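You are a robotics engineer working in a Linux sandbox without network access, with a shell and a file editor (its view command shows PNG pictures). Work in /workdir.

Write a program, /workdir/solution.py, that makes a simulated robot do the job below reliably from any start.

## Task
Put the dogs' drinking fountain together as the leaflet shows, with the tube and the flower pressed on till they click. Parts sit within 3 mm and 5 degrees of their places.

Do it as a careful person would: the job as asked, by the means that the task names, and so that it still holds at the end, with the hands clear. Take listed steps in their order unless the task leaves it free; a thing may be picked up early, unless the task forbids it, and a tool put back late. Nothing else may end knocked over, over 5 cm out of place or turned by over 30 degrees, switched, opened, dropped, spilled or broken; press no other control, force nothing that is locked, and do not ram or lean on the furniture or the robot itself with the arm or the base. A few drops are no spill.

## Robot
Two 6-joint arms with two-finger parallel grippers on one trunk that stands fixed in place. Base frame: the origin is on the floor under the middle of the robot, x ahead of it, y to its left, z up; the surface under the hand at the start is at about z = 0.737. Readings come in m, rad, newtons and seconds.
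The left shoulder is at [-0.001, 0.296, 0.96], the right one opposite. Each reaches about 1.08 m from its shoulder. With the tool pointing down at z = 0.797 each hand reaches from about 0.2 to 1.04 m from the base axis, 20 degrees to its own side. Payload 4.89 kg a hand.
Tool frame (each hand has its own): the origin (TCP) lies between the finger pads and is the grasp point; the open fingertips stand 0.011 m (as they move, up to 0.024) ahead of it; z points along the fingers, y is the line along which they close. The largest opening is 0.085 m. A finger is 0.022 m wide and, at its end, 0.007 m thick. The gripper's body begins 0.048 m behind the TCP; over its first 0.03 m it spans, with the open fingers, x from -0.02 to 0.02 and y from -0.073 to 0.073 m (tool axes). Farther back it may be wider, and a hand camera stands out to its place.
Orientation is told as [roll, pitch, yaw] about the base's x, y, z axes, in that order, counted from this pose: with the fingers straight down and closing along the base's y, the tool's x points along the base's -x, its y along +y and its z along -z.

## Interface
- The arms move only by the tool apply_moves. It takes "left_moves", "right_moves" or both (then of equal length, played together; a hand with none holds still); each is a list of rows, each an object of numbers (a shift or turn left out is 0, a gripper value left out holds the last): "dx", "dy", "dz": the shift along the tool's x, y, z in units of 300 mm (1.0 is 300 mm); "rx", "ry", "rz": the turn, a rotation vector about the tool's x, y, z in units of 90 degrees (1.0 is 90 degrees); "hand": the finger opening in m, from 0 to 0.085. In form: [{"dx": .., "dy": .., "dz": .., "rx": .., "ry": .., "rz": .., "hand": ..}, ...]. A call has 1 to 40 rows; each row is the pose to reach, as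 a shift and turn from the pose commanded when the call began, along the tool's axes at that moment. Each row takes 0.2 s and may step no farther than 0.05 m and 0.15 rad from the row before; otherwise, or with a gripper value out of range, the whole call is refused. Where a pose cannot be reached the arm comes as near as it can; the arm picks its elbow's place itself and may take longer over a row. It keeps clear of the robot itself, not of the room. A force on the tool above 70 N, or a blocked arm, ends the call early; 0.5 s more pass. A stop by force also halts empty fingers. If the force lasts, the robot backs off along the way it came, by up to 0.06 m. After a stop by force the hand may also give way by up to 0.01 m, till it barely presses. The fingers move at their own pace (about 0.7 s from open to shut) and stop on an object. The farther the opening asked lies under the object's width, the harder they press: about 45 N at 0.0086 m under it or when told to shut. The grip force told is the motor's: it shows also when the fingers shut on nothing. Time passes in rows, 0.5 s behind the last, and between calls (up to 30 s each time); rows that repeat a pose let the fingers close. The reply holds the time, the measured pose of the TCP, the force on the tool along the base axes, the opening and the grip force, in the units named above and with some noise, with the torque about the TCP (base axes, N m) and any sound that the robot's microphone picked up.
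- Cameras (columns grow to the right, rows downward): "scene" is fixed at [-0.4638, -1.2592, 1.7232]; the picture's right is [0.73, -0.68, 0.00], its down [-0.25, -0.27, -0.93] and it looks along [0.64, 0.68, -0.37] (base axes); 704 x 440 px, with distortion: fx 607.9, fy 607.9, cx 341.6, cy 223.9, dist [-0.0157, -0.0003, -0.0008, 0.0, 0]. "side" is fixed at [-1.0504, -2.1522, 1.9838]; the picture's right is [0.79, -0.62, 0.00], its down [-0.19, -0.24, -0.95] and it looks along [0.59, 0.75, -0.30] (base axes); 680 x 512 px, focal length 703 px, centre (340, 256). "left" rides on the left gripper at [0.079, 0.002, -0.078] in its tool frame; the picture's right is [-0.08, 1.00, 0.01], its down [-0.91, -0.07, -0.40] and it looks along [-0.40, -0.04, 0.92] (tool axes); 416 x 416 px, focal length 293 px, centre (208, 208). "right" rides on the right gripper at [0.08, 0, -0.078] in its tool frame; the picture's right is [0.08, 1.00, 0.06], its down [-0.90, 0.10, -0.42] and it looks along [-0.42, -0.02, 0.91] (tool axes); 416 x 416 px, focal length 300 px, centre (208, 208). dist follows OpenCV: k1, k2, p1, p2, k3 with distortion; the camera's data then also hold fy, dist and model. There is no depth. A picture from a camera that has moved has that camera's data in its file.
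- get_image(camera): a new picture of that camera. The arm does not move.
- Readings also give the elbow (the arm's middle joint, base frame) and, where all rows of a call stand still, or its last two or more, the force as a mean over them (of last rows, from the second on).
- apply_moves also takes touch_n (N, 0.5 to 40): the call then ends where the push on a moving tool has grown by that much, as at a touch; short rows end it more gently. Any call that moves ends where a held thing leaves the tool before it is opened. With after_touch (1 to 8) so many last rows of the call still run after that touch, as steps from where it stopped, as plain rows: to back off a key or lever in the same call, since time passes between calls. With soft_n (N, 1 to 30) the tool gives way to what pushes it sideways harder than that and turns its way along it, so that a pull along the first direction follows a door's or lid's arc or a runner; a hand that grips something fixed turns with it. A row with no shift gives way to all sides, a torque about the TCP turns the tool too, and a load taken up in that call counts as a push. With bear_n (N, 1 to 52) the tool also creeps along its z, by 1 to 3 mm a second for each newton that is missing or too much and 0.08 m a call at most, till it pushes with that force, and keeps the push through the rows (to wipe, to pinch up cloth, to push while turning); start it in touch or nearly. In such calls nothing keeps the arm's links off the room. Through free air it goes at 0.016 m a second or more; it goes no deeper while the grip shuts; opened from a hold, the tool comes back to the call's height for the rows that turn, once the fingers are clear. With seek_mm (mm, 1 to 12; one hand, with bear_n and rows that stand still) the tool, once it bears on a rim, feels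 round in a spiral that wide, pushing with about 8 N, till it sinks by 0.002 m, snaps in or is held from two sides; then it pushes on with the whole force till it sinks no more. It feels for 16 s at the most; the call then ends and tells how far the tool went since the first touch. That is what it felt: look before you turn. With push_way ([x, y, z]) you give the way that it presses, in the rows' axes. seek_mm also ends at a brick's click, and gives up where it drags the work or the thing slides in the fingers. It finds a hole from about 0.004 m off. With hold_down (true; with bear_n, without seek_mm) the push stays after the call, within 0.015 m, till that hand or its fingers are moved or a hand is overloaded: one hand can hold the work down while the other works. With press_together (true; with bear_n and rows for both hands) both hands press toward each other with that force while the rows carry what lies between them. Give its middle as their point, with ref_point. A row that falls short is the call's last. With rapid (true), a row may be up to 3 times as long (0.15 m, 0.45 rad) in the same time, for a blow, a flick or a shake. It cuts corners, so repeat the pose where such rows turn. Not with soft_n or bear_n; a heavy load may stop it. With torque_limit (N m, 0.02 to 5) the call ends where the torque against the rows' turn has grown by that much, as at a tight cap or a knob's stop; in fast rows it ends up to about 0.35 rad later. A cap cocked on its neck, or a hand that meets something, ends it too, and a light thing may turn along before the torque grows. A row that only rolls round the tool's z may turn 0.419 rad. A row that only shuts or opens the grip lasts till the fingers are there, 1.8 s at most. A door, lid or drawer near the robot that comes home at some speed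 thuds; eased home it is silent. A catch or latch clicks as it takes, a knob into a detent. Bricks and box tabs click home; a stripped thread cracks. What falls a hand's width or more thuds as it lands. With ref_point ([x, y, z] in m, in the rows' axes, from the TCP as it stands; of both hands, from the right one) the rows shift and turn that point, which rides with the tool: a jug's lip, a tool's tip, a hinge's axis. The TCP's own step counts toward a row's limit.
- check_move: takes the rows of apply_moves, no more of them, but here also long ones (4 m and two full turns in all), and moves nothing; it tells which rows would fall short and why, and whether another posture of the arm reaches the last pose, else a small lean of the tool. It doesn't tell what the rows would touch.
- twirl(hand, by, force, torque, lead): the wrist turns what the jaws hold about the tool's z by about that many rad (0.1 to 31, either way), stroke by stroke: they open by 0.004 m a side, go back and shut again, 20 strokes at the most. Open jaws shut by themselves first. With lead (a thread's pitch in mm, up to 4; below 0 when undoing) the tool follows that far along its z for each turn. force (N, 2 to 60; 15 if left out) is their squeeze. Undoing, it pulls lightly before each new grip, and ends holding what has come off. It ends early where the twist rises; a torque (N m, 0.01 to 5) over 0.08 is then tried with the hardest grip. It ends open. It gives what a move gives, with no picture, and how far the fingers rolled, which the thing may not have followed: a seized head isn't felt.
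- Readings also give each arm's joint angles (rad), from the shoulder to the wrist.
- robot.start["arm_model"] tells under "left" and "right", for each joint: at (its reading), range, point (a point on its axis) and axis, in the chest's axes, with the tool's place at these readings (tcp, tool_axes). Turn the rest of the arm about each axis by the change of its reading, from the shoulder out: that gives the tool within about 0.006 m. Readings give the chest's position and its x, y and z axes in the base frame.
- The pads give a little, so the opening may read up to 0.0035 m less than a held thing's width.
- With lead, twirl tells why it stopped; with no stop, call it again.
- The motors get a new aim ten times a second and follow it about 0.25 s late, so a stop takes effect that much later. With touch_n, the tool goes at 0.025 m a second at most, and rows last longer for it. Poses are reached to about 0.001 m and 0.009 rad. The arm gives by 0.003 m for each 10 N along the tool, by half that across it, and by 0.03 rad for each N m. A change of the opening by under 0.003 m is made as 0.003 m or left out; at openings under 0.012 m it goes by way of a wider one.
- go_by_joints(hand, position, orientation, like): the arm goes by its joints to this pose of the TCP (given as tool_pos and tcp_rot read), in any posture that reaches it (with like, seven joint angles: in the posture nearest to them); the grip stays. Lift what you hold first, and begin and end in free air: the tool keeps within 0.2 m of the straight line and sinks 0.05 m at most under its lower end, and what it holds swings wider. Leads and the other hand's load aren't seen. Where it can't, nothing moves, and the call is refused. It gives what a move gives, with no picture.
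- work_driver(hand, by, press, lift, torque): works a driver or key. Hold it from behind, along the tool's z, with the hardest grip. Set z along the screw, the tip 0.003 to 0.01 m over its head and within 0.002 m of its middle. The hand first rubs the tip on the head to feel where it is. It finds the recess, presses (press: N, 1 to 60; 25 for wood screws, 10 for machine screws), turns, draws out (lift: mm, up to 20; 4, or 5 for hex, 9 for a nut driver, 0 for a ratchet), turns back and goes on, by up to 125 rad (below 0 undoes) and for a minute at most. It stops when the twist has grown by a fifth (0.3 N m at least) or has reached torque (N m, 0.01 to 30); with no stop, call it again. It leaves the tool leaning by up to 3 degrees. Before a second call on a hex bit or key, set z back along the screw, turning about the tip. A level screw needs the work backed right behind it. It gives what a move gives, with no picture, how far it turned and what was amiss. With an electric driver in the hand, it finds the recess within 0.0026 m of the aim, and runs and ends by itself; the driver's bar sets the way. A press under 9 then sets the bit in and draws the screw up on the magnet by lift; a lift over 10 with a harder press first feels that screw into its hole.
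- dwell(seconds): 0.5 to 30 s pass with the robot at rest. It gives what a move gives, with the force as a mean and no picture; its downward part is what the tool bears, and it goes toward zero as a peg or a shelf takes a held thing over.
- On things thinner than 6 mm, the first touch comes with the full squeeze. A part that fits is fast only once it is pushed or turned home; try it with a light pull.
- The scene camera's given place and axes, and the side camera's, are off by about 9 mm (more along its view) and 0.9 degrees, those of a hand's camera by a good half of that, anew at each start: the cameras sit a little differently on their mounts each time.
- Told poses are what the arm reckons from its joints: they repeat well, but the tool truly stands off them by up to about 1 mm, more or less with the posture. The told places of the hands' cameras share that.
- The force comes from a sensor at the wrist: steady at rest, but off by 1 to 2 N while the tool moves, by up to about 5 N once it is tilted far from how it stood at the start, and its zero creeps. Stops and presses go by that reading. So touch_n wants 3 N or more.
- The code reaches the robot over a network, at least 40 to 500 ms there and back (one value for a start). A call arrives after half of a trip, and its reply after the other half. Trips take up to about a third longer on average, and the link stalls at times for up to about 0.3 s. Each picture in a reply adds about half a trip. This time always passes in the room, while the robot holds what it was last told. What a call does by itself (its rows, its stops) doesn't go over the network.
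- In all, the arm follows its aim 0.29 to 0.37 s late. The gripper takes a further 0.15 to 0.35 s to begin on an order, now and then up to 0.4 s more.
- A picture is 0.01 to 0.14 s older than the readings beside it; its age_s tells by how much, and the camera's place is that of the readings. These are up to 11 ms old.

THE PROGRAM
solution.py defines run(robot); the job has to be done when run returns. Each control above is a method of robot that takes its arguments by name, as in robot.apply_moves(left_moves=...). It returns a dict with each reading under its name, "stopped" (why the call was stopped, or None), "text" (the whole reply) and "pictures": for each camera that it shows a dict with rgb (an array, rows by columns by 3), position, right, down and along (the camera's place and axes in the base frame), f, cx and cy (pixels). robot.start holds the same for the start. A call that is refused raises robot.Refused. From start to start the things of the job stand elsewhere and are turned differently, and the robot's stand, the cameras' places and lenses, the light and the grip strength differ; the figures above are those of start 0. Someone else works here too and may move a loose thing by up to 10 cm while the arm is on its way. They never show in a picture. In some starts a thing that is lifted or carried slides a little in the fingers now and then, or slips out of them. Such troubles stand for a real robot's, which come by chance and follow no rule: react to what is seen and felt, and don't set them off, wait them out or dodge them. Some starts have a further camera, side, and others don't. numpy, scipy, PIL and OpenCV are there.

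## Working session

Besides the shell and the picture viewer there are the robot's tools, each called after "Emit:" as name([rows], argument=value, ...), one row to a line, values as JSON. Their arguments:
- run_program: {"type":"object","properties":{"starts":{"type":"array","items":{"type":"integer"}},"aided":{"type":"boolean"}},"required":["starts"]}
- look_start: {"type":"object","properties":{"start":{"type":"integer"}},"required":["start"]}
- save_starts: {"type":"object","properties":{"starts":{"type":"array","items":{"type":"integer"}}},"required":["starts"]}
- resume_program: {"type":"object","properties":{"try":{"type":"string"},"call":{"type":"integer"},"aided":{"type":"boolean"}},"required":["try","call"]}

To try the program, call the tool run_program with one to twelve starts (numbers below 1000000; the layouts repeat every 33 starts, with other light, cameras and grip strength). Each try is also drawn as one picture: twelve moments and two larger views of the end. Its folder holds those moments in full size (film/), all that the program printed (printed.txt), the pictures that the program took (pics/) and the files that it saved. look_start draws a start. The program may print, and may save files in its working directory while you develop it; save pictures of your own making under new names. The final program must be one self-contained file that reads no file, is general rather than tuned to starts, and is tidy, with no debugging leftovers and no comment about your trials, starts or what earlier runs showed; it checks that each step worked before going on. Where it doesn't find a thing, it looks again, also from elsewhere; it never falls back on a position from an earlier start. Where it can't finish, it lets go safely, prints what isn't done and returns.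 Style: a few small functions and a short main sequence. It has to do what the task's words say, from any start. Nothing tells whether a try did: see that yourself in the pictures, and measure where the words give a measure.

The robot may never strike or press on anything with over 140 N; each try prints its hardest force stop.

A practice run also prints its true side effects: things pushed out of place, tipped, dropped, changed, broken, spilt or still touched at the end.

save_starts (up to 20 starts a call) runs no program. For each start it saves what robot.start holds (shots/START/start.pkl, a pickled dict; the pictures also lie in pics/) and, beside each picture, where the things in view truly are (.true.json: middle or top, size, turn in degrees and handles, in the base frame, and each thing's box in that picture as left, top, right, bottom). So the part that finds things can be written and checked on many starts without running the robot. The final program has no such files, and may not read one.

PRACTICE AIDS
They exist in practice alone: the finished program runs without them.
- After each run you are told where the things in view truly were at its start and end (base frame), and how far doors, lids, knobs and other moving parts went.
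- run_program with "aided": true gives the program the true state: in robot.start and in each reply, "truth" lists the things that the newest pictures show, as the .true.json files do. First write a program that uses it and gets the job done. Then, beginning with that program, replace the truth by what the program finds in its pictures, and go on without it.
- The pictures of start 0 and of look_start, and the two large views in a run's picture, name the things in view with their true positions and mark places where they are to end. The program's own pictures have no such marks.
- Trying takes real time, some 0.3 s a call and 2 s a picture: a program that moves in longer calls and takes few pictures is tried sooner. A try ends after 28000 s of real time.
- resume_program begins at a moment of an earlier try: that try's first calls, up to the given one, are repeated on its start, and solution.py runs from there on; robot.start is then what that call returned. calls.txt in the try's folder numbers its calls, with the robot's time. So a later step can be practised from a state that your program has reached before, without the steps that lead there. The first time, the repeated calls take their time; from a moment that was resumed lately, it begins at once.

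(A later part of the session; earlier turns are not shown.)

```bash
cd /workdir/dev; wc -l p1_vision.py p2_arm.py p3_task.py; cat p1_vision.py
```

```text
  450 p1_vision.py
  155 p2_arm.py
  564 p3_task.py
 1169 total
"""Puts the dogs' drinking fountain together in the order of its leaflet.

The hand cameras find each part by fitting its shape to the edges in their pictures. A part is gripped, measured
in the fingers, lowered onto the fountain by feel and looked at once more; the tube and the flower must also be
heard to click. A part that was moved or has slipped is searched for and taken anew.
"""
from collections import namedtuple
from contextlib import suppress
from functools import cache
from itertools import product

import cv2
import numpy as np
from scipy.spatial.transform import Rotation

MM = 0.001
DEG = np.pi / 180
UP = np.array([0.0, 0.0, 1.0])
DOWN = np.diag([-1.0, 1.0, -1.0])
TABLE = 0.737       # rough height of the table top; the cameras measure it
BOARD = 8 * MM      # thickness of the boards that parts may stand on
ELBOW_ROOM = 0.47   # how far left of the basin a wrist is well clear of the wall
OVERSHOOT = 0.03    # how far past the fountain a wide part is held, so that the camera sees the basin's rim


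# ---------------------------------------------------------------- parts

class Part:
    """A round part; lengths are given in mm and kept in m.

    rings: its shape as (inner radius, outer radius, bottom, top[, depth of petals]), upward from its foot
    hue, light: its colour's direction from grey in degrees, or else its range of log brightness against the table
    sure: the support from the pictures at which there is no need to search on
    grip: the width to hold, its height, the lowest height for a fingertip, and how far under the width to close
    seat, entry: the height of its foot over the table when it is home, and where it first meets the fountain
    short: how far short of home it may stop and yet be on its way in
    mate: the part that it has to be centred on
    push: the opening of the fingers, and the height of their tips over its foot, to press it down
    steepest: the greatest tilt, in degrees, at which it can come to lie; a plain ring has no upside
    """

    def __init__(self, name, rings, hue=None, light=(-9, 9), sure=0.66, grip=(0, 0, 0, 0), seat=0, entry=0, short=2,
                 mate=None, push=(0, 0), clicks=False, steepest=160):
        self.name, self.hue, self.light, self.sure, self.mate, self.clicks = name, hue, light, sure, mate, clicks
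        self.rings = np.array([(*ring, 0)[:5] for ring in rings]) * MM
        self.body = max(self.rings, key=lambda ring: (ring[1] ** 2 - ring[0] ** 2) * (ring[3] - ring[2]))
        self.radius = (self.rings[:, 1] + self.rings[:, 4]).max()
        self.height, self.wide, self.steepest = self.rings[:, 3].max(), self.radius > 0.05, steepest * DEG
        self.width, self.grip_height, self.grip_floor, self.squeeze = np.array(grip) * MM
        self.seat, self.entry, self.short, self.push_gap, self.push_height = np.array((seat, entry, short) + push) * MM
        self.pose, self.astray, self.clicked, self.misses = None, False, False, 0


BASIN = Part('basin', ((80.5, 84, 5.5, 79.6), (72, 80.5, 10, 46.6), (0, 72, 6, 10), (22.3, 29, 10, 14.3)), hue=132)
PUMP = Part('pump', ((0, 21.4, 0.8, 30), (0, 4.3, 32, 42.5)), light=(-9, -0.25), sure=0.58,
            grip=(43, 22, 11, 9), seat=6, entry=15, push=(22, 31))
FOAM = Part('foam sleeve', ((22.1, 28.9, 0.8, 23.5),), hue=-85,
            grip=(58, 15, 5, 5), seat=14.5, entry=38, short=14, mate=PUMP, push=(46, 24), steepest=90)
TUBE = Part('riser tube', ((0, 7.4, 0, 72), (0, 5.3, 0, 0), (0, 4.3, 72, 81)), light=(-1.3, 0.35), sure=0.48,
            grip=(15, 58, 30, 15), seat=38, entry=50, short=4, mate=PUMP, push=(0, 82), clicks=True)
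HOLDER = Part('filter holder', ((74, 78, 0, 14), (13, 74, 0, 4), (8, 13, 4, 27.5)),
              grip=(26, 20, 7, 10), seat=46.6, entry=120, short=2.8, mate=TUBE, push=(60, 4), steepest=60)
CARTRIDGE = Part('cartridge', ((13.5, 28.9, 0.8, 17.3),), hue=-172,
                 grip=(58, 12, 4.5, 10), seat=50.6, entry=120, mate=HOLDER, push=(36, 18), steepest=90)
DISH = Part('drinking dish', ((81.9, 85, 6.4, 13.5), (15, 81, 6.4, 9.7), (8, 15, 9.7, 31)),
            grip=(30, 24, 12.5, 11), seat=73.3, entry=120, short=2.8, mate=TUBE, push=(60, 10), steepest=60)
FLOWER = Part('flower', ((5, 12.5, 0, 15), (0, 24.6, 15, 22.6, 2.6), (0, 9.1, 22.6, 25.8), (0, 2.6, 27.5, 28)),
              hue=8, sure=0.6, grip=(53, 19, 5, 12), seat=110, entry=120, short=5, mate=DISH, push=(0, 28),
              clicks=True, steepest=180)
LEAFLET = (PUMP, FOAM, TUBE, HOLDER, CARTRIDGE, DISH, FLOWER)


class Trouble(Exception):
    """A step did not work out."""


# ---------------------------------------------------------------- geometry

def frame(position=(0, 0, 0), axes=np.eye(3)):
    pose = np.eye(4)
    pose[:3, :3], pose[:3, 3] = axes, position
    return pose


def turn(vector):
    return Rotation.from_rotvec(vector).as_matrix()


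def nudged(pose, step):
    """The pose shifted and turned along its own axes."""
    return pose @ frame(step[:3], turn(step[3:]))


def between(pose, other):
    """The step that nudges the pose into the other."""
    local = np.linalg.inv(pose) @ other
    return np.r_[local[:3, 3], Rotation.from_matrix(local[:3, :3]).as_rotvec()]


def shifted(pose, shift):
    return frame(shift) @ pose


def carried(pose, points):
    """Points given in the pose's frame, taken to the outer frame."""
    return points @ pose[:3, :3].T + pose[:3, 3]


def unit(vectors):
    return vectors / (np.linalg.norm(vectors, axis=-1, keepdims=True) + 1e-12)


def apart(one, other):
    """The level distance between two poses."""
    return np.linalg.norm(one[:2, 3] - other[:2, 3])


def tilt(pose):
    return np.arccos(pose[2, 2].clip(-1, 1))


def best(finds):
    """Of pairs of pose and score, the one with the highest score."""
    return max(finds, key=lambda find: find[1], default=(None, 0))


def circle(radius, height, angles, petals=0.0):
    radius = radius + petals * np.cos(6 * angles)
    return np.c_[radius * np.cos(angles), radius * np.sin(angles), np.full(len(angles), height)]


def hidden(points, eye, part, margin=-0.3 * MM):
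    """Which points the part hides from the eye; all in the part's frame."""
    ray = eye - points + 1e-9
    nearest = -(points[:, :2] * ray[:, :2]).sum(1) / (ray[:, :2] ** 2).sum(1)
    result = np.zeros(len(points), bool)
    for inner, outer, bottom, top, petals in part.rings:
        faces = (np.array([[bottom - margin], [top + margin]]) - points[:, 2]) / ray[:, 2]
        enter, leave = np.sort(faces, axis=0).clip(0, 1)
        x, y, _ = (points + np.array([enter, leave, nearest.clip(enter, leave)])[..., None] * ray).T
        radii = np.hypot(x, y) - petals * np.cos(6 * np.arctan2(y, x))
        result |= (leave > enter) & (radii.min(1) < outer + margin) & (radii.max(1) > inner - margin)
    return result


def outline(part, eye, spacing):
    """Points and tangents of the part's edges as the eye sees them; all in the part's frame."""
    rims, points, tangents = set(), [], []
    for inner, outer, bottom, top, petals in part.rings:
        rims |= {(radius, height, wave) for radius, wave in ((inner, 0), (outer, petals))
                 for height in (bottom, top) if radius}
        if not petals and np.hypot(*eye[:2]) > outer:
            flanks = np.arctan2(eye[1], eye[0]) + np.array([-1, 1]) * np.arccos(outer / np.hypot(*eye[:2]))
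            for height in np.arange(bottom + spacing, top - spacing / 2, spacing):
                points.append(circle(outer, height, flanks))
                tangents.append([UP, UP])
    for radius, height, petals in sorted(rims):
        angles = np.linspace(0, 2 * np.pi, int(3 + 6 * radius / (1 + radius / 0.06) / spacing), endpoint=False)
        points.append(circle(radius, height, angles, petals))
        tangents.append(unit(circle(radius, height, angles + 0.01, petals) - points[-1]))
    points, tangents = np.vstack(points), np.vstack(tangents)
    shown = ~hidden(points, eye, part)
    return points[shown], tangents[shown]


def skin(part):
    """Points on the outside of the part."""
    return np.vstack([circle(outer, height, np.arange(0, 2 * np.pi, np.pi / (4 + outer // 0.01)))
                      for _, outer, bottom, top, _ in part.rings
                      for height in np.linspace(bottom, top, 2 + int((top - bottom) / 0.015))])


def fingertip(gap):
    """How far the fingertips stand ahead of the TCP at this opening."""
    return np.sqrt(0.057 ** 2 - (gap / 2 - 0.005) ** 2) - 0.0325


# ---------------------------------------------------------------- seeing

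def sample(image, pixels, border=0):
    maps = pixels.astype(np.float32).reshape(-1, pixels.shape[-2], 2)
    values = cv2.remap(image, maps, None, cv2.INTER_LINEAR, borderValue=border)
    return values.reshape(pixels.shape[:-1] + image.shape[2:])


def camera_pose(picture):
    axes = np.array([picture['right'], picture['down'], picture['along']]).T
    return frame(picture['position'], Rotation.from_matrix(axes).as_matrix())


class View:
    """A hand camera's picture, with its edge directions and the pixels that the gripper leaves free."""

    def __init__(self, picture, mount, correction, gap):
        told = camera_pose(picture)
        self.told, self.camera = told, told @ correction
        self.focal, self.centre = picture['f'], np.array([picture['cx'], picture['cy']]) - 0.5
        self.image = cv2.GaussianBlur(np.asarray(picture['rgb'], np.float32), (0, 0), 0.8)
        dx, dy = (0.7 * cv2.Scharr(np.sqrt(self.image + 3), -1, i, 1 - i) for i in (1, 0))
        xx, yy, xy = (dx * dx).sum(2), (dy * dy).sum(2), (dx * dy).sum(2)
        self.noise = float(np.sqrt(np.percentile(xx + yy, 40)) + 0.3)
        self.edges = np.dstack([xx - yy, 2 * xy]) / (xx + yy + (2.5 * self.noise) ** 2)[..., None]
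        self.free = np.zeros(xx.shape, np.float32)
        self.free[4:-4, 4:-4] = 1
        self.tool, self.likeness = told @ np.linalg.inv(mount), cache(self.likeness)
        self.blank_gripper(self.tool, gap)

    def blank_gripper(self, tool, gap):
        """Marks the pixels that fingers and palm cover."""
        tip, pad = fingertip(gap), gap / 2 - MM
        sections = [(0.012, pad, pad + 0.013, tip + MM), (0.014, pad, pad + 0.023, tip - 0.036),
                    (0.019, pad, pad + 0.034, tip - 0.048), (0.02, 0.006, 0.07, -0.06)]
        for side, pair in product((-1, 1), zip(sections, sections[1:])):
            self.blank(carried(tool, np.array([(x, side * y, z) for half, near, far, z in pair
                                               for x in (-half, half) for y in (near, far)])))
        self.blank(carried(tool, np.array(list(product((-0.021, 0.021), (-0.05, 0.05), (-0.046, -0.06))))))

    def blank(self, points):
        cv2.fillConvexPoly(self.free, cv2.convexHull(self.project(points).round().astype(np.int32)), 0)

    def project(self, points, camera=None):
        camera = self.camera if camera is None else camera
        local = (points - camera[:3, 3]) @ camera[:3, :3]
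        return local[..., :2] / local[..., 2:].clip(0.005) * self.focal + self.centre

    def contour(self, part, pose, others=(), spacing=2.5 * MM):
        """The part's visible edge points in its own frame, with their normals in the picture."""
        eye = self.camera[:3, 3]
        points, tangents = outline(part, carried(np.linalg.inv(pose), eye), spacing)
        for other in others:
            into = np.linalg.inv(other.pose)
            shown = ~hidden(carried(into @ pose, points), carried(into, eye), other, MM)
            points, tangents = points[shown], tangents[shown]
        along = self.project(carried(pose, points + tangents * 1e-4)) - self.project(carried(pose, points))
        return points, unit(along[:, ::-1] * (1, -1))

    def agreement(self, points, normals):
        """The summed fit of the picture's edges to these, and the number of them in sight."""
        if not len(normals):
            return np.zeros((2,) + points.shape[:-2])
        pixels = self.project(points)
        wanted = np.c_[normals[:, 0] ** 2 - normals[:, 1] ** 2, 2 * normals[:, 0] * normals[:, 1]]
        free = sample(self.free, pixels)
        return np.array([((sample(self.edges, pixels) * wanted).sum(-1) * free).sum(-1), free.sum(-1)])

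    def likeness(self, part):
        """Which pixels have the part's colour, taking the table for grey."""
        logs = np.log(self.image + 4)
        light = logs.mean(2)
        tint = logs - light[..., None]
        red, green, blue = np.moveaxis(tint - np.median(tint[self.free > 0], axis=0), 2, 0)
        colour = red - green + 1j * (blue - (red + green) / 2)
        light -= np.median(light[self.free > 0])
        if part.hue is None:
            return np.float32((abs(colour) < 0.25) & (light > part.light[0]) & (light < part.light[1]))
        return np.float32((abs(colour) > 0.18) & (abs(np.angle(colour / np.exp(1j * part.hue * DEG))) < 35 * DEG))

    def trace(self, part, pose, others, reach):
        """Pairs the part's edge points with the nearest strong edges within reach pixels."""
        points, normals = self.contour(part, pose, others)
        if not len(points):
            return points, normals, normals, np.zeros(0)
        pixels = self.project(carried(pose, points))
        steps = np.arange(-reach - 1, reach + 1.01, 0.2)
        lines = pixels[:, None] + steps[:, None] * normals[:, None]
        colours = sum(sample(self.image, lines + k * normals[:, None, ::-1] * (1, -1)) for k in (-1.5, 0, 1.5)) / 3
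        slope, steps = np.linalg.norm(colours[:, 8:] - colours[:, :-8], axis=2) / 1.6, steps[5:-5]
        peaks = slope[:, 1:-1] * (slope[:, 1:-1] >= np.maximum(slope[:, 2:], slope[:, :-2]))
        strength = peaks ** 2 / (peaks ** 2 + (3 * self.noise) ** 2)
        peak = (strength * np.exp(-(steps / reach) ** 2)).argmax(1)
        pixels = pixels + steps[peak, None] * normals
        return points, normals, pixels, strength[np.arange(len(peak)), peak] * (sample(self.free, pixels) > 0.99)


def support(views, part, pose, others=(), shifts=np.zeros((1, 3)), spacing=2.5 * MM, enough=0.05):
    """How well the pictures bear out the part at this pose, from 0 to 1, for each of the shifts.

    It is halved where only the length enough of its edges is in sight.
    """
    total = 0
    for view in views:
        points, normals = view.contour(part, pose, others, spacing)
        total = total + view.agreement(carried(pose, points) + shifts[:, None], normals)
    return total[0] / (total[1] + enough / spacing)


def grid(reach, step, heights=(0,)):
    line = np.arange(-reach, reach + step / 2, step)
    return np.array(list(product(line, line, heights)))


def robust_step(misfit, weights, drift, slack, scale):
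    """A Gauss-Newton step that shrinks the misfit (px) and keeps drift + step within about slack."""
    errors = misfit(np.zeros(len(slack)))
    jacobian = np.array([(misfit(1e-6 * way) - errors) / 1e-6 for way in np.eye(len(slack))]).T
    step = np.zeros(len(slack))
    for _ in range(6):
        weighted = jacobian.T * 0.1 * weights / (1 + ((errors + jacobian @ step) / scale) ** 2)
        step = -np.linalg.solve(weighted @ jacobian + np.diag(slack ** -2.0), weighted @ errors + drift / slack ** 2)
    return step


def refine(views, part, pose, slack, others=(), reaches=(4, 3, 2, 1.5)):
    """Fits the pose to the pictures' edges; slack is its freedom along and about its own axes."""
    drift = np.zeros(6)
    for reach in reaches:
        traces = [view.trace(part, pose, others, reach) for view in views]

        def misfit(step):
            return np.concatenate([((view.project(carried(nudged(pose, step), points)) - pixels) * normals).sum(1)
                                   for view, (points, normals, pixels, _) in zip(views, traces)])

        step = robust_step(misfit, np.concatenate([trace[3] for trace in traces]), drift, np.array(slack), reach / 4)
        pose, drift = nudged(pose, step), drift + step
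    return pose


def freedom(sideways, height, lean=0.0, spin=0.0):
    """Slack for refine, from mm and degrees."""
    return np.array([sideways * MM] * 2 + [height * MM] + [lean * DEG] * 2 + [spin * DEG]) + 1e-6


def spins(part, pose):
    """The turns of the pose about its axis that look different."""
    return [nudged(pose, (0, 0, 0, 0, 0, spin * DEG)) for spin in (range(0, 60, 10) if part is FLOWER else (0,))]


def match(views, part, poses, shifts, slack, others=(), tries=3):
    """The part's best pose near any of the poses under any of the shifts, and its support."""
    scores = np.array([support(views, part, pose, others, shifts, 4 * MM) for pose in poses])
    fits = [refine(views, part, shifted(poses[i], shifts[j]), slack, others)
            for i, j in zip(*np.unravel_index(np.argsort(-scores, None)[:tries], scores.shape))]
    return best((pose, support(views, part, pose, others)[0]) for pose in fits)


def settle(views, part, pose, others):
    """Like match, for a part that may lie askew, or the other way round, and is only roughly at this pose."""
    for tries in (1, 2):
        pose, _ = match(views, part, spins(part, pose), grid(0.002, 0.002, (-0.002, 0, 0.002)), freedom(5, 5, 8, 20),
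                        others, tries)
        pose = max(pose, nudged(pose, (0, 0, part.body[2:4].sum(), np.pi, 0, 0)),
                   key=lambda end: (tilt(end) <= part.steepest, support(views, part, end, others, enough=2)[0]))
    return pose, support(views, part, pose, others)[0]


def body_points(part):
    """A few points in the part's body; near the rim for the two discs, whose edges the basin's can pass for."""
    if part in (HOLDER, DISH):
        return circle(HOLDER.radius - 2 * MM, part.rings[0, 3], np.arange(20) * 2.4)
    inner, outer, bottom, top, _ = part.body
    points = circle(0.4 * inner + 0.6 * outer, 0, np.arange(10) * 2.4)
    points[:, 2] = np.linspace(bottom, top, 12)[1:-1]
    return points


def colour_share(views, part, pose, shifts=np.zeros((1, 3))):
    """The share of the part's body that shows its colour if it is at this pose, for each of the shifts."""
    like = seen = 0
    for view in views:
        pixels = view.project(carried(pose, body_points(part)) + shifts[:, None])
        free = sample(view.free, pixels, 1)
        like, seen = like + (sample(view.likeness(part), pixels) * free).sum(1), seen + free.sum(1)
    return like / (seen + 1.5)


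def vetted(views, part, pose, score):
    """The find as it is, or with no support if too little of the part's colour shows there."""
    return pose, score * (colour_share(views, part, pose)[0] > (0.55 if part.wide else 0.35))


def search(views, part, middle, reach, heights, others=(), play=0.3):
    """The likeliest upright pose of the part near middle, and its support; play is the heights' doubt in mm."""
    tile, finds = grid(0.045, 0.003, heights), []
    for corner in middle + grid(np.ceil(reach / 0.09 - 0.5) * 0.09, 0.09):
        near = np.linalg.norm(corner + tile - middle, axis=1) < reach
        shifts = tile[near & (colour_share(views, part, frame(corner), tile) > 0.6)]
        if len(shifts):
            scores = support(views, part, frame(corner), others, shifts, 7 * MM)
            finds.append((frame(corner + shifts[scores.argmax()]), scores.max()))
    return best(match(views, part, spins(part, pose), grid(0.003, 0.0015), freedom(5, play, 0, 20), others, 1)
                for pose, _ in sorted(finds, key=lambda find: -find[1])[:8])


def relief(spots, parts):
    """The height of the table, or of the upright parts on it, at the spots."""
    heights = spots[:, 2]
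    for part in parts:
        radii = np.linalg.norm(spots[:, :2] - part.pose[:2, 3], axis=1)
        for inner, outer, _, top, _ in part.rings:
            heights = np.maximum(heights, (part.pose[2, 3] + top) * ((radii > inner - MM) & (radii < outer + MM)))
    return np.float32(heights)


def landings(part, spots, step, others):
    """For attitudes all round: the part's pose, and the shifts that rest it on what lies at each spot of a grid."""
    ground = relief(spots, others).reshape(round(len(spots) ** 0.5), -1).T.copy()
    on_two_petals = turn((part is FLOWER) * 30 * DEG * UP)
    for slope in np.arange(0, part.steepest + DEG, (10 if part.wide else 15) * DEG):
        for heading in np.linspace(0, 2 * np.pi, int(1.01 + 35 * np.sin(slope)), endpoint=False):
            axes = turn(heading * UP) @ turn((0, slope, 0)) @ on_two_petals
            pose = frame(-axes[:, 2] * part.height / 2, axes)
            points = carried(pose, skin(part))
            heights = (sample(ground, (spots[:, None] - spots[0] + points)[..., :2] / step) - points[:, 2]).max(1)
            for level in spots[0, 2] + np.array([0, BOARD]):
                yield pose, np.c_[spots[:, :2], np.maximum(heights, level - points[:, 2].min())]


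def hunt(views, part, middle, reach, others):
    """Poses near middle, with their support and the best first, of a part that may have fallen any way up."""
    step = 2 * MM + reach / 100
    spots = middle + grid(reach, step)
    scores, poses, finds = np.zeros(len(spots)), np.zeros((len(spots), 4, 4)), []
    for pose, shifts in landings(part, spots, step, others):
        likely = np.flatnonzero(colour_share(views, part, pose, shifts) > 0.4)
        if len(likely):
            new = support(views, part, shifted(pose, middle), (), shifts[likely] - middle, 7 * MM)
            better = likely[new > scores[likely]]
            scores[likely] = np.maximum(scores[likely], new)
            poses[better] = pose
            poses[better, :3, 3] += shifts[better]
    while len(finds) < 40 and scores.max() > 0.05:
        top = scores.argmax()
        pose, score = settle(views, part, poses[top], others)
        if not part.wide:
            slid = support(views, part, pose, others, np.outer((-12, -6, 6, 12), MM * pose[:3, 2])).mean()
            score = min(score, 0.2 + 2 * (score - slid))  # a mere straight edge would fit as well all along
        finds.append(vetted(views, part, pose, score))
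        scores[np.linalg.norm(spots - spots[top], axis=1) < 2.3 * step] = 0
    return sorted(finds, key=lambda find: -find[1])


def solve_mount(views, sightings, guess, doubt):
    """The camera's true place on its bracket, and the basin's pose, from its sightings in the views."""
    prior = state = np.r_[np.zeros(6), guess[:3, 3]]
    slack = np.r_[[0.01] * 3, [0.02] * 3, [doubt] * 3]
    for reach in (2, 3, 2, 1.5):
        traces = [view.trace(BASIN, pose, (), reach) for view, pose in zip(views, sightings)]

        def misfit(step):
            new = state + step
            return np.concatenate([((view.project(points + new[6:], nudged(view.told, new[:6])) - pixels)
                                    * normals).sum(1) for view, (points, normals, pixels, _) in zip(views, traces)])

        for scale in (10, reach / 4):
            state = state + robust_step(misfit, np.concatenate([trace[3] for trace in traces]),
                                        state - prior, slack, scale)
        sightings = [frame(state[6:])] * len(views)
        for view in views:
            view.camera = nudged(view.told, state[:6])
    return nudged(np.eye(4), state[:6]), frame(state[6:])
```

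```bash
cd /workdir/dev; cat p2_arm.py
```

```text
# ---------------------------------------------------------------- arms

def leaning(heading, lean):
    """Tool axes with the camera facing the heading and the fingers tipped that way by lean."""
    return turn(heading * UP) @ turn((0, -lean, 0)) @ DOWN


def raised(pose, height):
    """The pose lifted to at least this height."""
    return shifted(pose, max(0, height - pose[2, 3]) * UP)


class Arm:
    """One arm with its gripper and camera; aim is the commanded pose, pose the measured one."""

    def __init__(self, robot, side):
        self.robot, self.side, self.sign = robot, side, 1 if side == 'left' else -1
        self.shoulder = np.add(robot.start['arm_model'][side]['point'][0], robot.start['chest position'])
        self.clicks = 0
        self.read(robot.start)
        self.aim, self.correction = self.pose, np.eye(4)
        self.mount = np.linalg.inv(self.pose) @ camera_pose(robot.start['pictures'].get(side) or self.picture())

    def read(self, reply):
        self.pose = frame(reply[f'{self.side}_tool_pos'],
                          Rotation.from_euler('xyz', reply[f'{self.side}_tcp_rot']).as_matrix() @ DOWN)
        self.gap, self.stopped = reply[f'{self.side}_finger_gap'], reply['stopped'] or ''
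        self.clicks += any(sound in str(reply.get('heard')) for sound in ('snap', 'click'))

    def picture(self):
        return self.robot.get_image(camera=self.side)['pictures'][self.side]

    def look(self):
        return View(self.picture(), self.mount, self.correction, self.gap)

    def rows(self, poses, step):
        """Rows for apply_moves that lead from the commanded pose straight through the poses."""
        rows = []
        for begin, end in zip((self.aim,) + poses, poses):
            way = between(begin, end)
            count = int(max(np.linalg.norm(way[:3]) / step, np.linalg.norm(way[3:]) / 0.13)) + 1
            for share in np.arange(1, count + 1) / count:
                values = between(self.aim, nudged(begin, share * way)) / np.repeat((0.3, 90 * DEG), 3)
                rows.append(dict(zip(('dx', 'dy', 'dz', 'rx', 'ry', 'rz'), values.tolist())))
        return rows

    def play(self, rows, **options):
        try:
            self.read(self.robot.apply_moves(**{f'{self.side}_moves': rows}, **options))
        except self.robot.Refused as refusal:
            raise Trouble(f'a move was refused: {refusal}') from None

    def move(self, *poses, gap=None, step=0.04):
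        """Moves through free air; raises Trouble if the arm is stopped or falls short."""
        rows, before = self.rows(poses, step), self.gap
        if len(rows) > 40 and len(poses) > 1:
            self.move(*poses[:-1], gap=gap, step=step)
            return self.move(poses[-1], step=step)
        self.play(rows if gap is None else [dict(row, hand=float(gap)) for row in rows])
        miss = between(poses[-1], self.pose)
        if self.stopped or np.linalg.norm(miss[:3]) > 8 * MM:
            self.aim = self.pose
            if 'left the tool' in self.stopped and self.gap > before - 3 * MM:  # a soft thing may only have shifted
                return self.move(*poses, gap=gap, step=step)
            raise Trouble(self.stopped or f'the {self.side} arm fell short')
        close = np.linalg.norm(miss[:3]) < 1.5 * MM and np.linalg.norm(miss[3:]) < 0.8 * DEG
        self.aim = nudged(poses[-1], 0.25 * miss) if close else self.pose

    def feel(self, pose, newtons, step=3 * MM):
        """Moves toward the pose until the push has grown by so many newtons or what is held gives way."""
        begin, way = self.aim[:3, 3], unit(pose[:3, 3] - self.aim[:3, 3])
        self.play(self.rows((pose,), max(step, (pose[:3, 3] - begin) @ way / 39)), touch_n=newtons)
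        if self.stopped and not any(reason in self.stopped for reason in ('as was asked', 'left the tool')):
            self.aim = self.pose
            raise Trouble(self.stopped)
        self.aim = frame(begin + way * ((self.pose[:3, 3] - begin) @ way), pose[:3, :3]) if self.stopped else pose

    def set_gap(self, gap):
        for _ in range(3):
            self.play([{'hand': float(np.clip(gap, 0, 0.085))}])
            if not self.stopped:
                return
            self.aim = self.pose

    def holds(self, part):
        return abs(self.gap - part.width) < 7.5 * MM

    def bearing(self, point):
        """The heading of the arm's plane when its wrist is over the point."""
        x, y, _ = point - self.shoulder
        return np.arctan2(y, x) + self.sign * np.arcsin(min(1, 0.134 / np.hypot(x, y)))

    def wrist(self, pose):
        """The places of the three wrist joints at this pose, from the hand inward."""
        last = pose[:3, 3] - 0.242 * pose[:3, 2]
        heading = self.bearing(last)
        across = np.array([-np.sin(heading), np.cos(heading), 0])
        middle = last - 0.1 * unit(np.cross(pose[:3, 2], across))
        return np.array([last, middle, middle + self.sign * 0.134 * across])

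    def posture(self, pose):
        """The distance from shoulder to wrist and the roll of the last joint at this pose."""
        last, middle, inner = self.wrist(pose)
        x, y, _ = (last - middle) @ pose[:3, :3]
        return np.linalg.norm(inner - self.shoulder), np.arctan2(y, -x)

    def unwind(self, end):
        """Rolls the hand on the spot if the straight way to the end pose would take the wrist to its stop."""
        way = between(self.aim, end)
        rolls = [self.posture(nudged(self.aim, share * way))[1] for share in np.linspace(0, 1, 30)]
        if np.abs(rolls).max() > 2.9:
            for _ in range(2):
                self.move(nudged(self.aim, (0, 0, 0, 0, 0, (rolls[-1] - rolls[0]) / 2)))

    def reaches(self, *poses):
        return all(0.29 < stretch < 0.803 and abs(roll) < 2.7 for stretch, roll in map(self.posture, poses))


def gripper_points(gap):
    """Points on the outside of fingers, gripper, camera and wrist, in the tool frame."""
    tip, pad = fingertip(gap), gap / 2
    corners = [(0.011, pad, tip), (0.011, pad + 0.008, tip), (0.008, pad + 0.013, tip - 0.008),
               (0.012, pad + 0.019, tip - 0.026), (0.016, pad + 0.028, tip - 0.042),
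               (0.02, 0.06 + 0.3 * pad, -0.055), (0.05, 0.03, -0.075), (0.06, 0.06, -0.2)]
    sections = np.vstack([np.linspace(*pair, 6) for pair in zip(corners, corners[1:])])
    points = [(x * i, y * j, z) for x, y, z in sections for i in (-1, 0, 1) for j in (-1, 0, 1) if j or z < -0.05]
    camera = [(x, y, -0.042 - 0.43 * x) for x in np.linspace(0.04, 0.1, 11) for y in np.linspace(-0.025, 0.025, 5)]
    return np.array(points + camera)


def clearance(points, parts):
    """The least distance of the points from the parts, taken to be solid down to the table."""
    least = 0.02
    for part in parts:
        x, y, z = carried(np.linalg.inv(part.pose), points).T
        inner, outer, bottom, top, petals = part.rings.T[..., None]
        radial = np.maximum(inner - np.hypot(x, y), np.hypot(x, y) - outer - petals)
        axial = z - top if tilt(part.pose) < 20 * DEG else np.maximum(z - top, bottom - z)
        least = min(least, np.maximum(radial, axial).min())
    return least


def hold(part, lean, depth):
    """The tool's pose in the part's frame when it grips with this lean, its tips at most depth past the grip."""
    if abs(lean) < 50 * DEG:
        depth = min(depth, (part.grip_height - part.grip_floor - 0.011 * abs(np.sin(lean))) / np.cos(lean))
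    axes = leaning(0, lean)
    return frame(part.grip_height * UP - axes[:, 2] * (fingertip(part.width) - depth), axes)


def backed(pose, distance):
    """The tool pose drawn back along the fingers."""
    return shifted(pose, -distance * pose[:3, 2])
```

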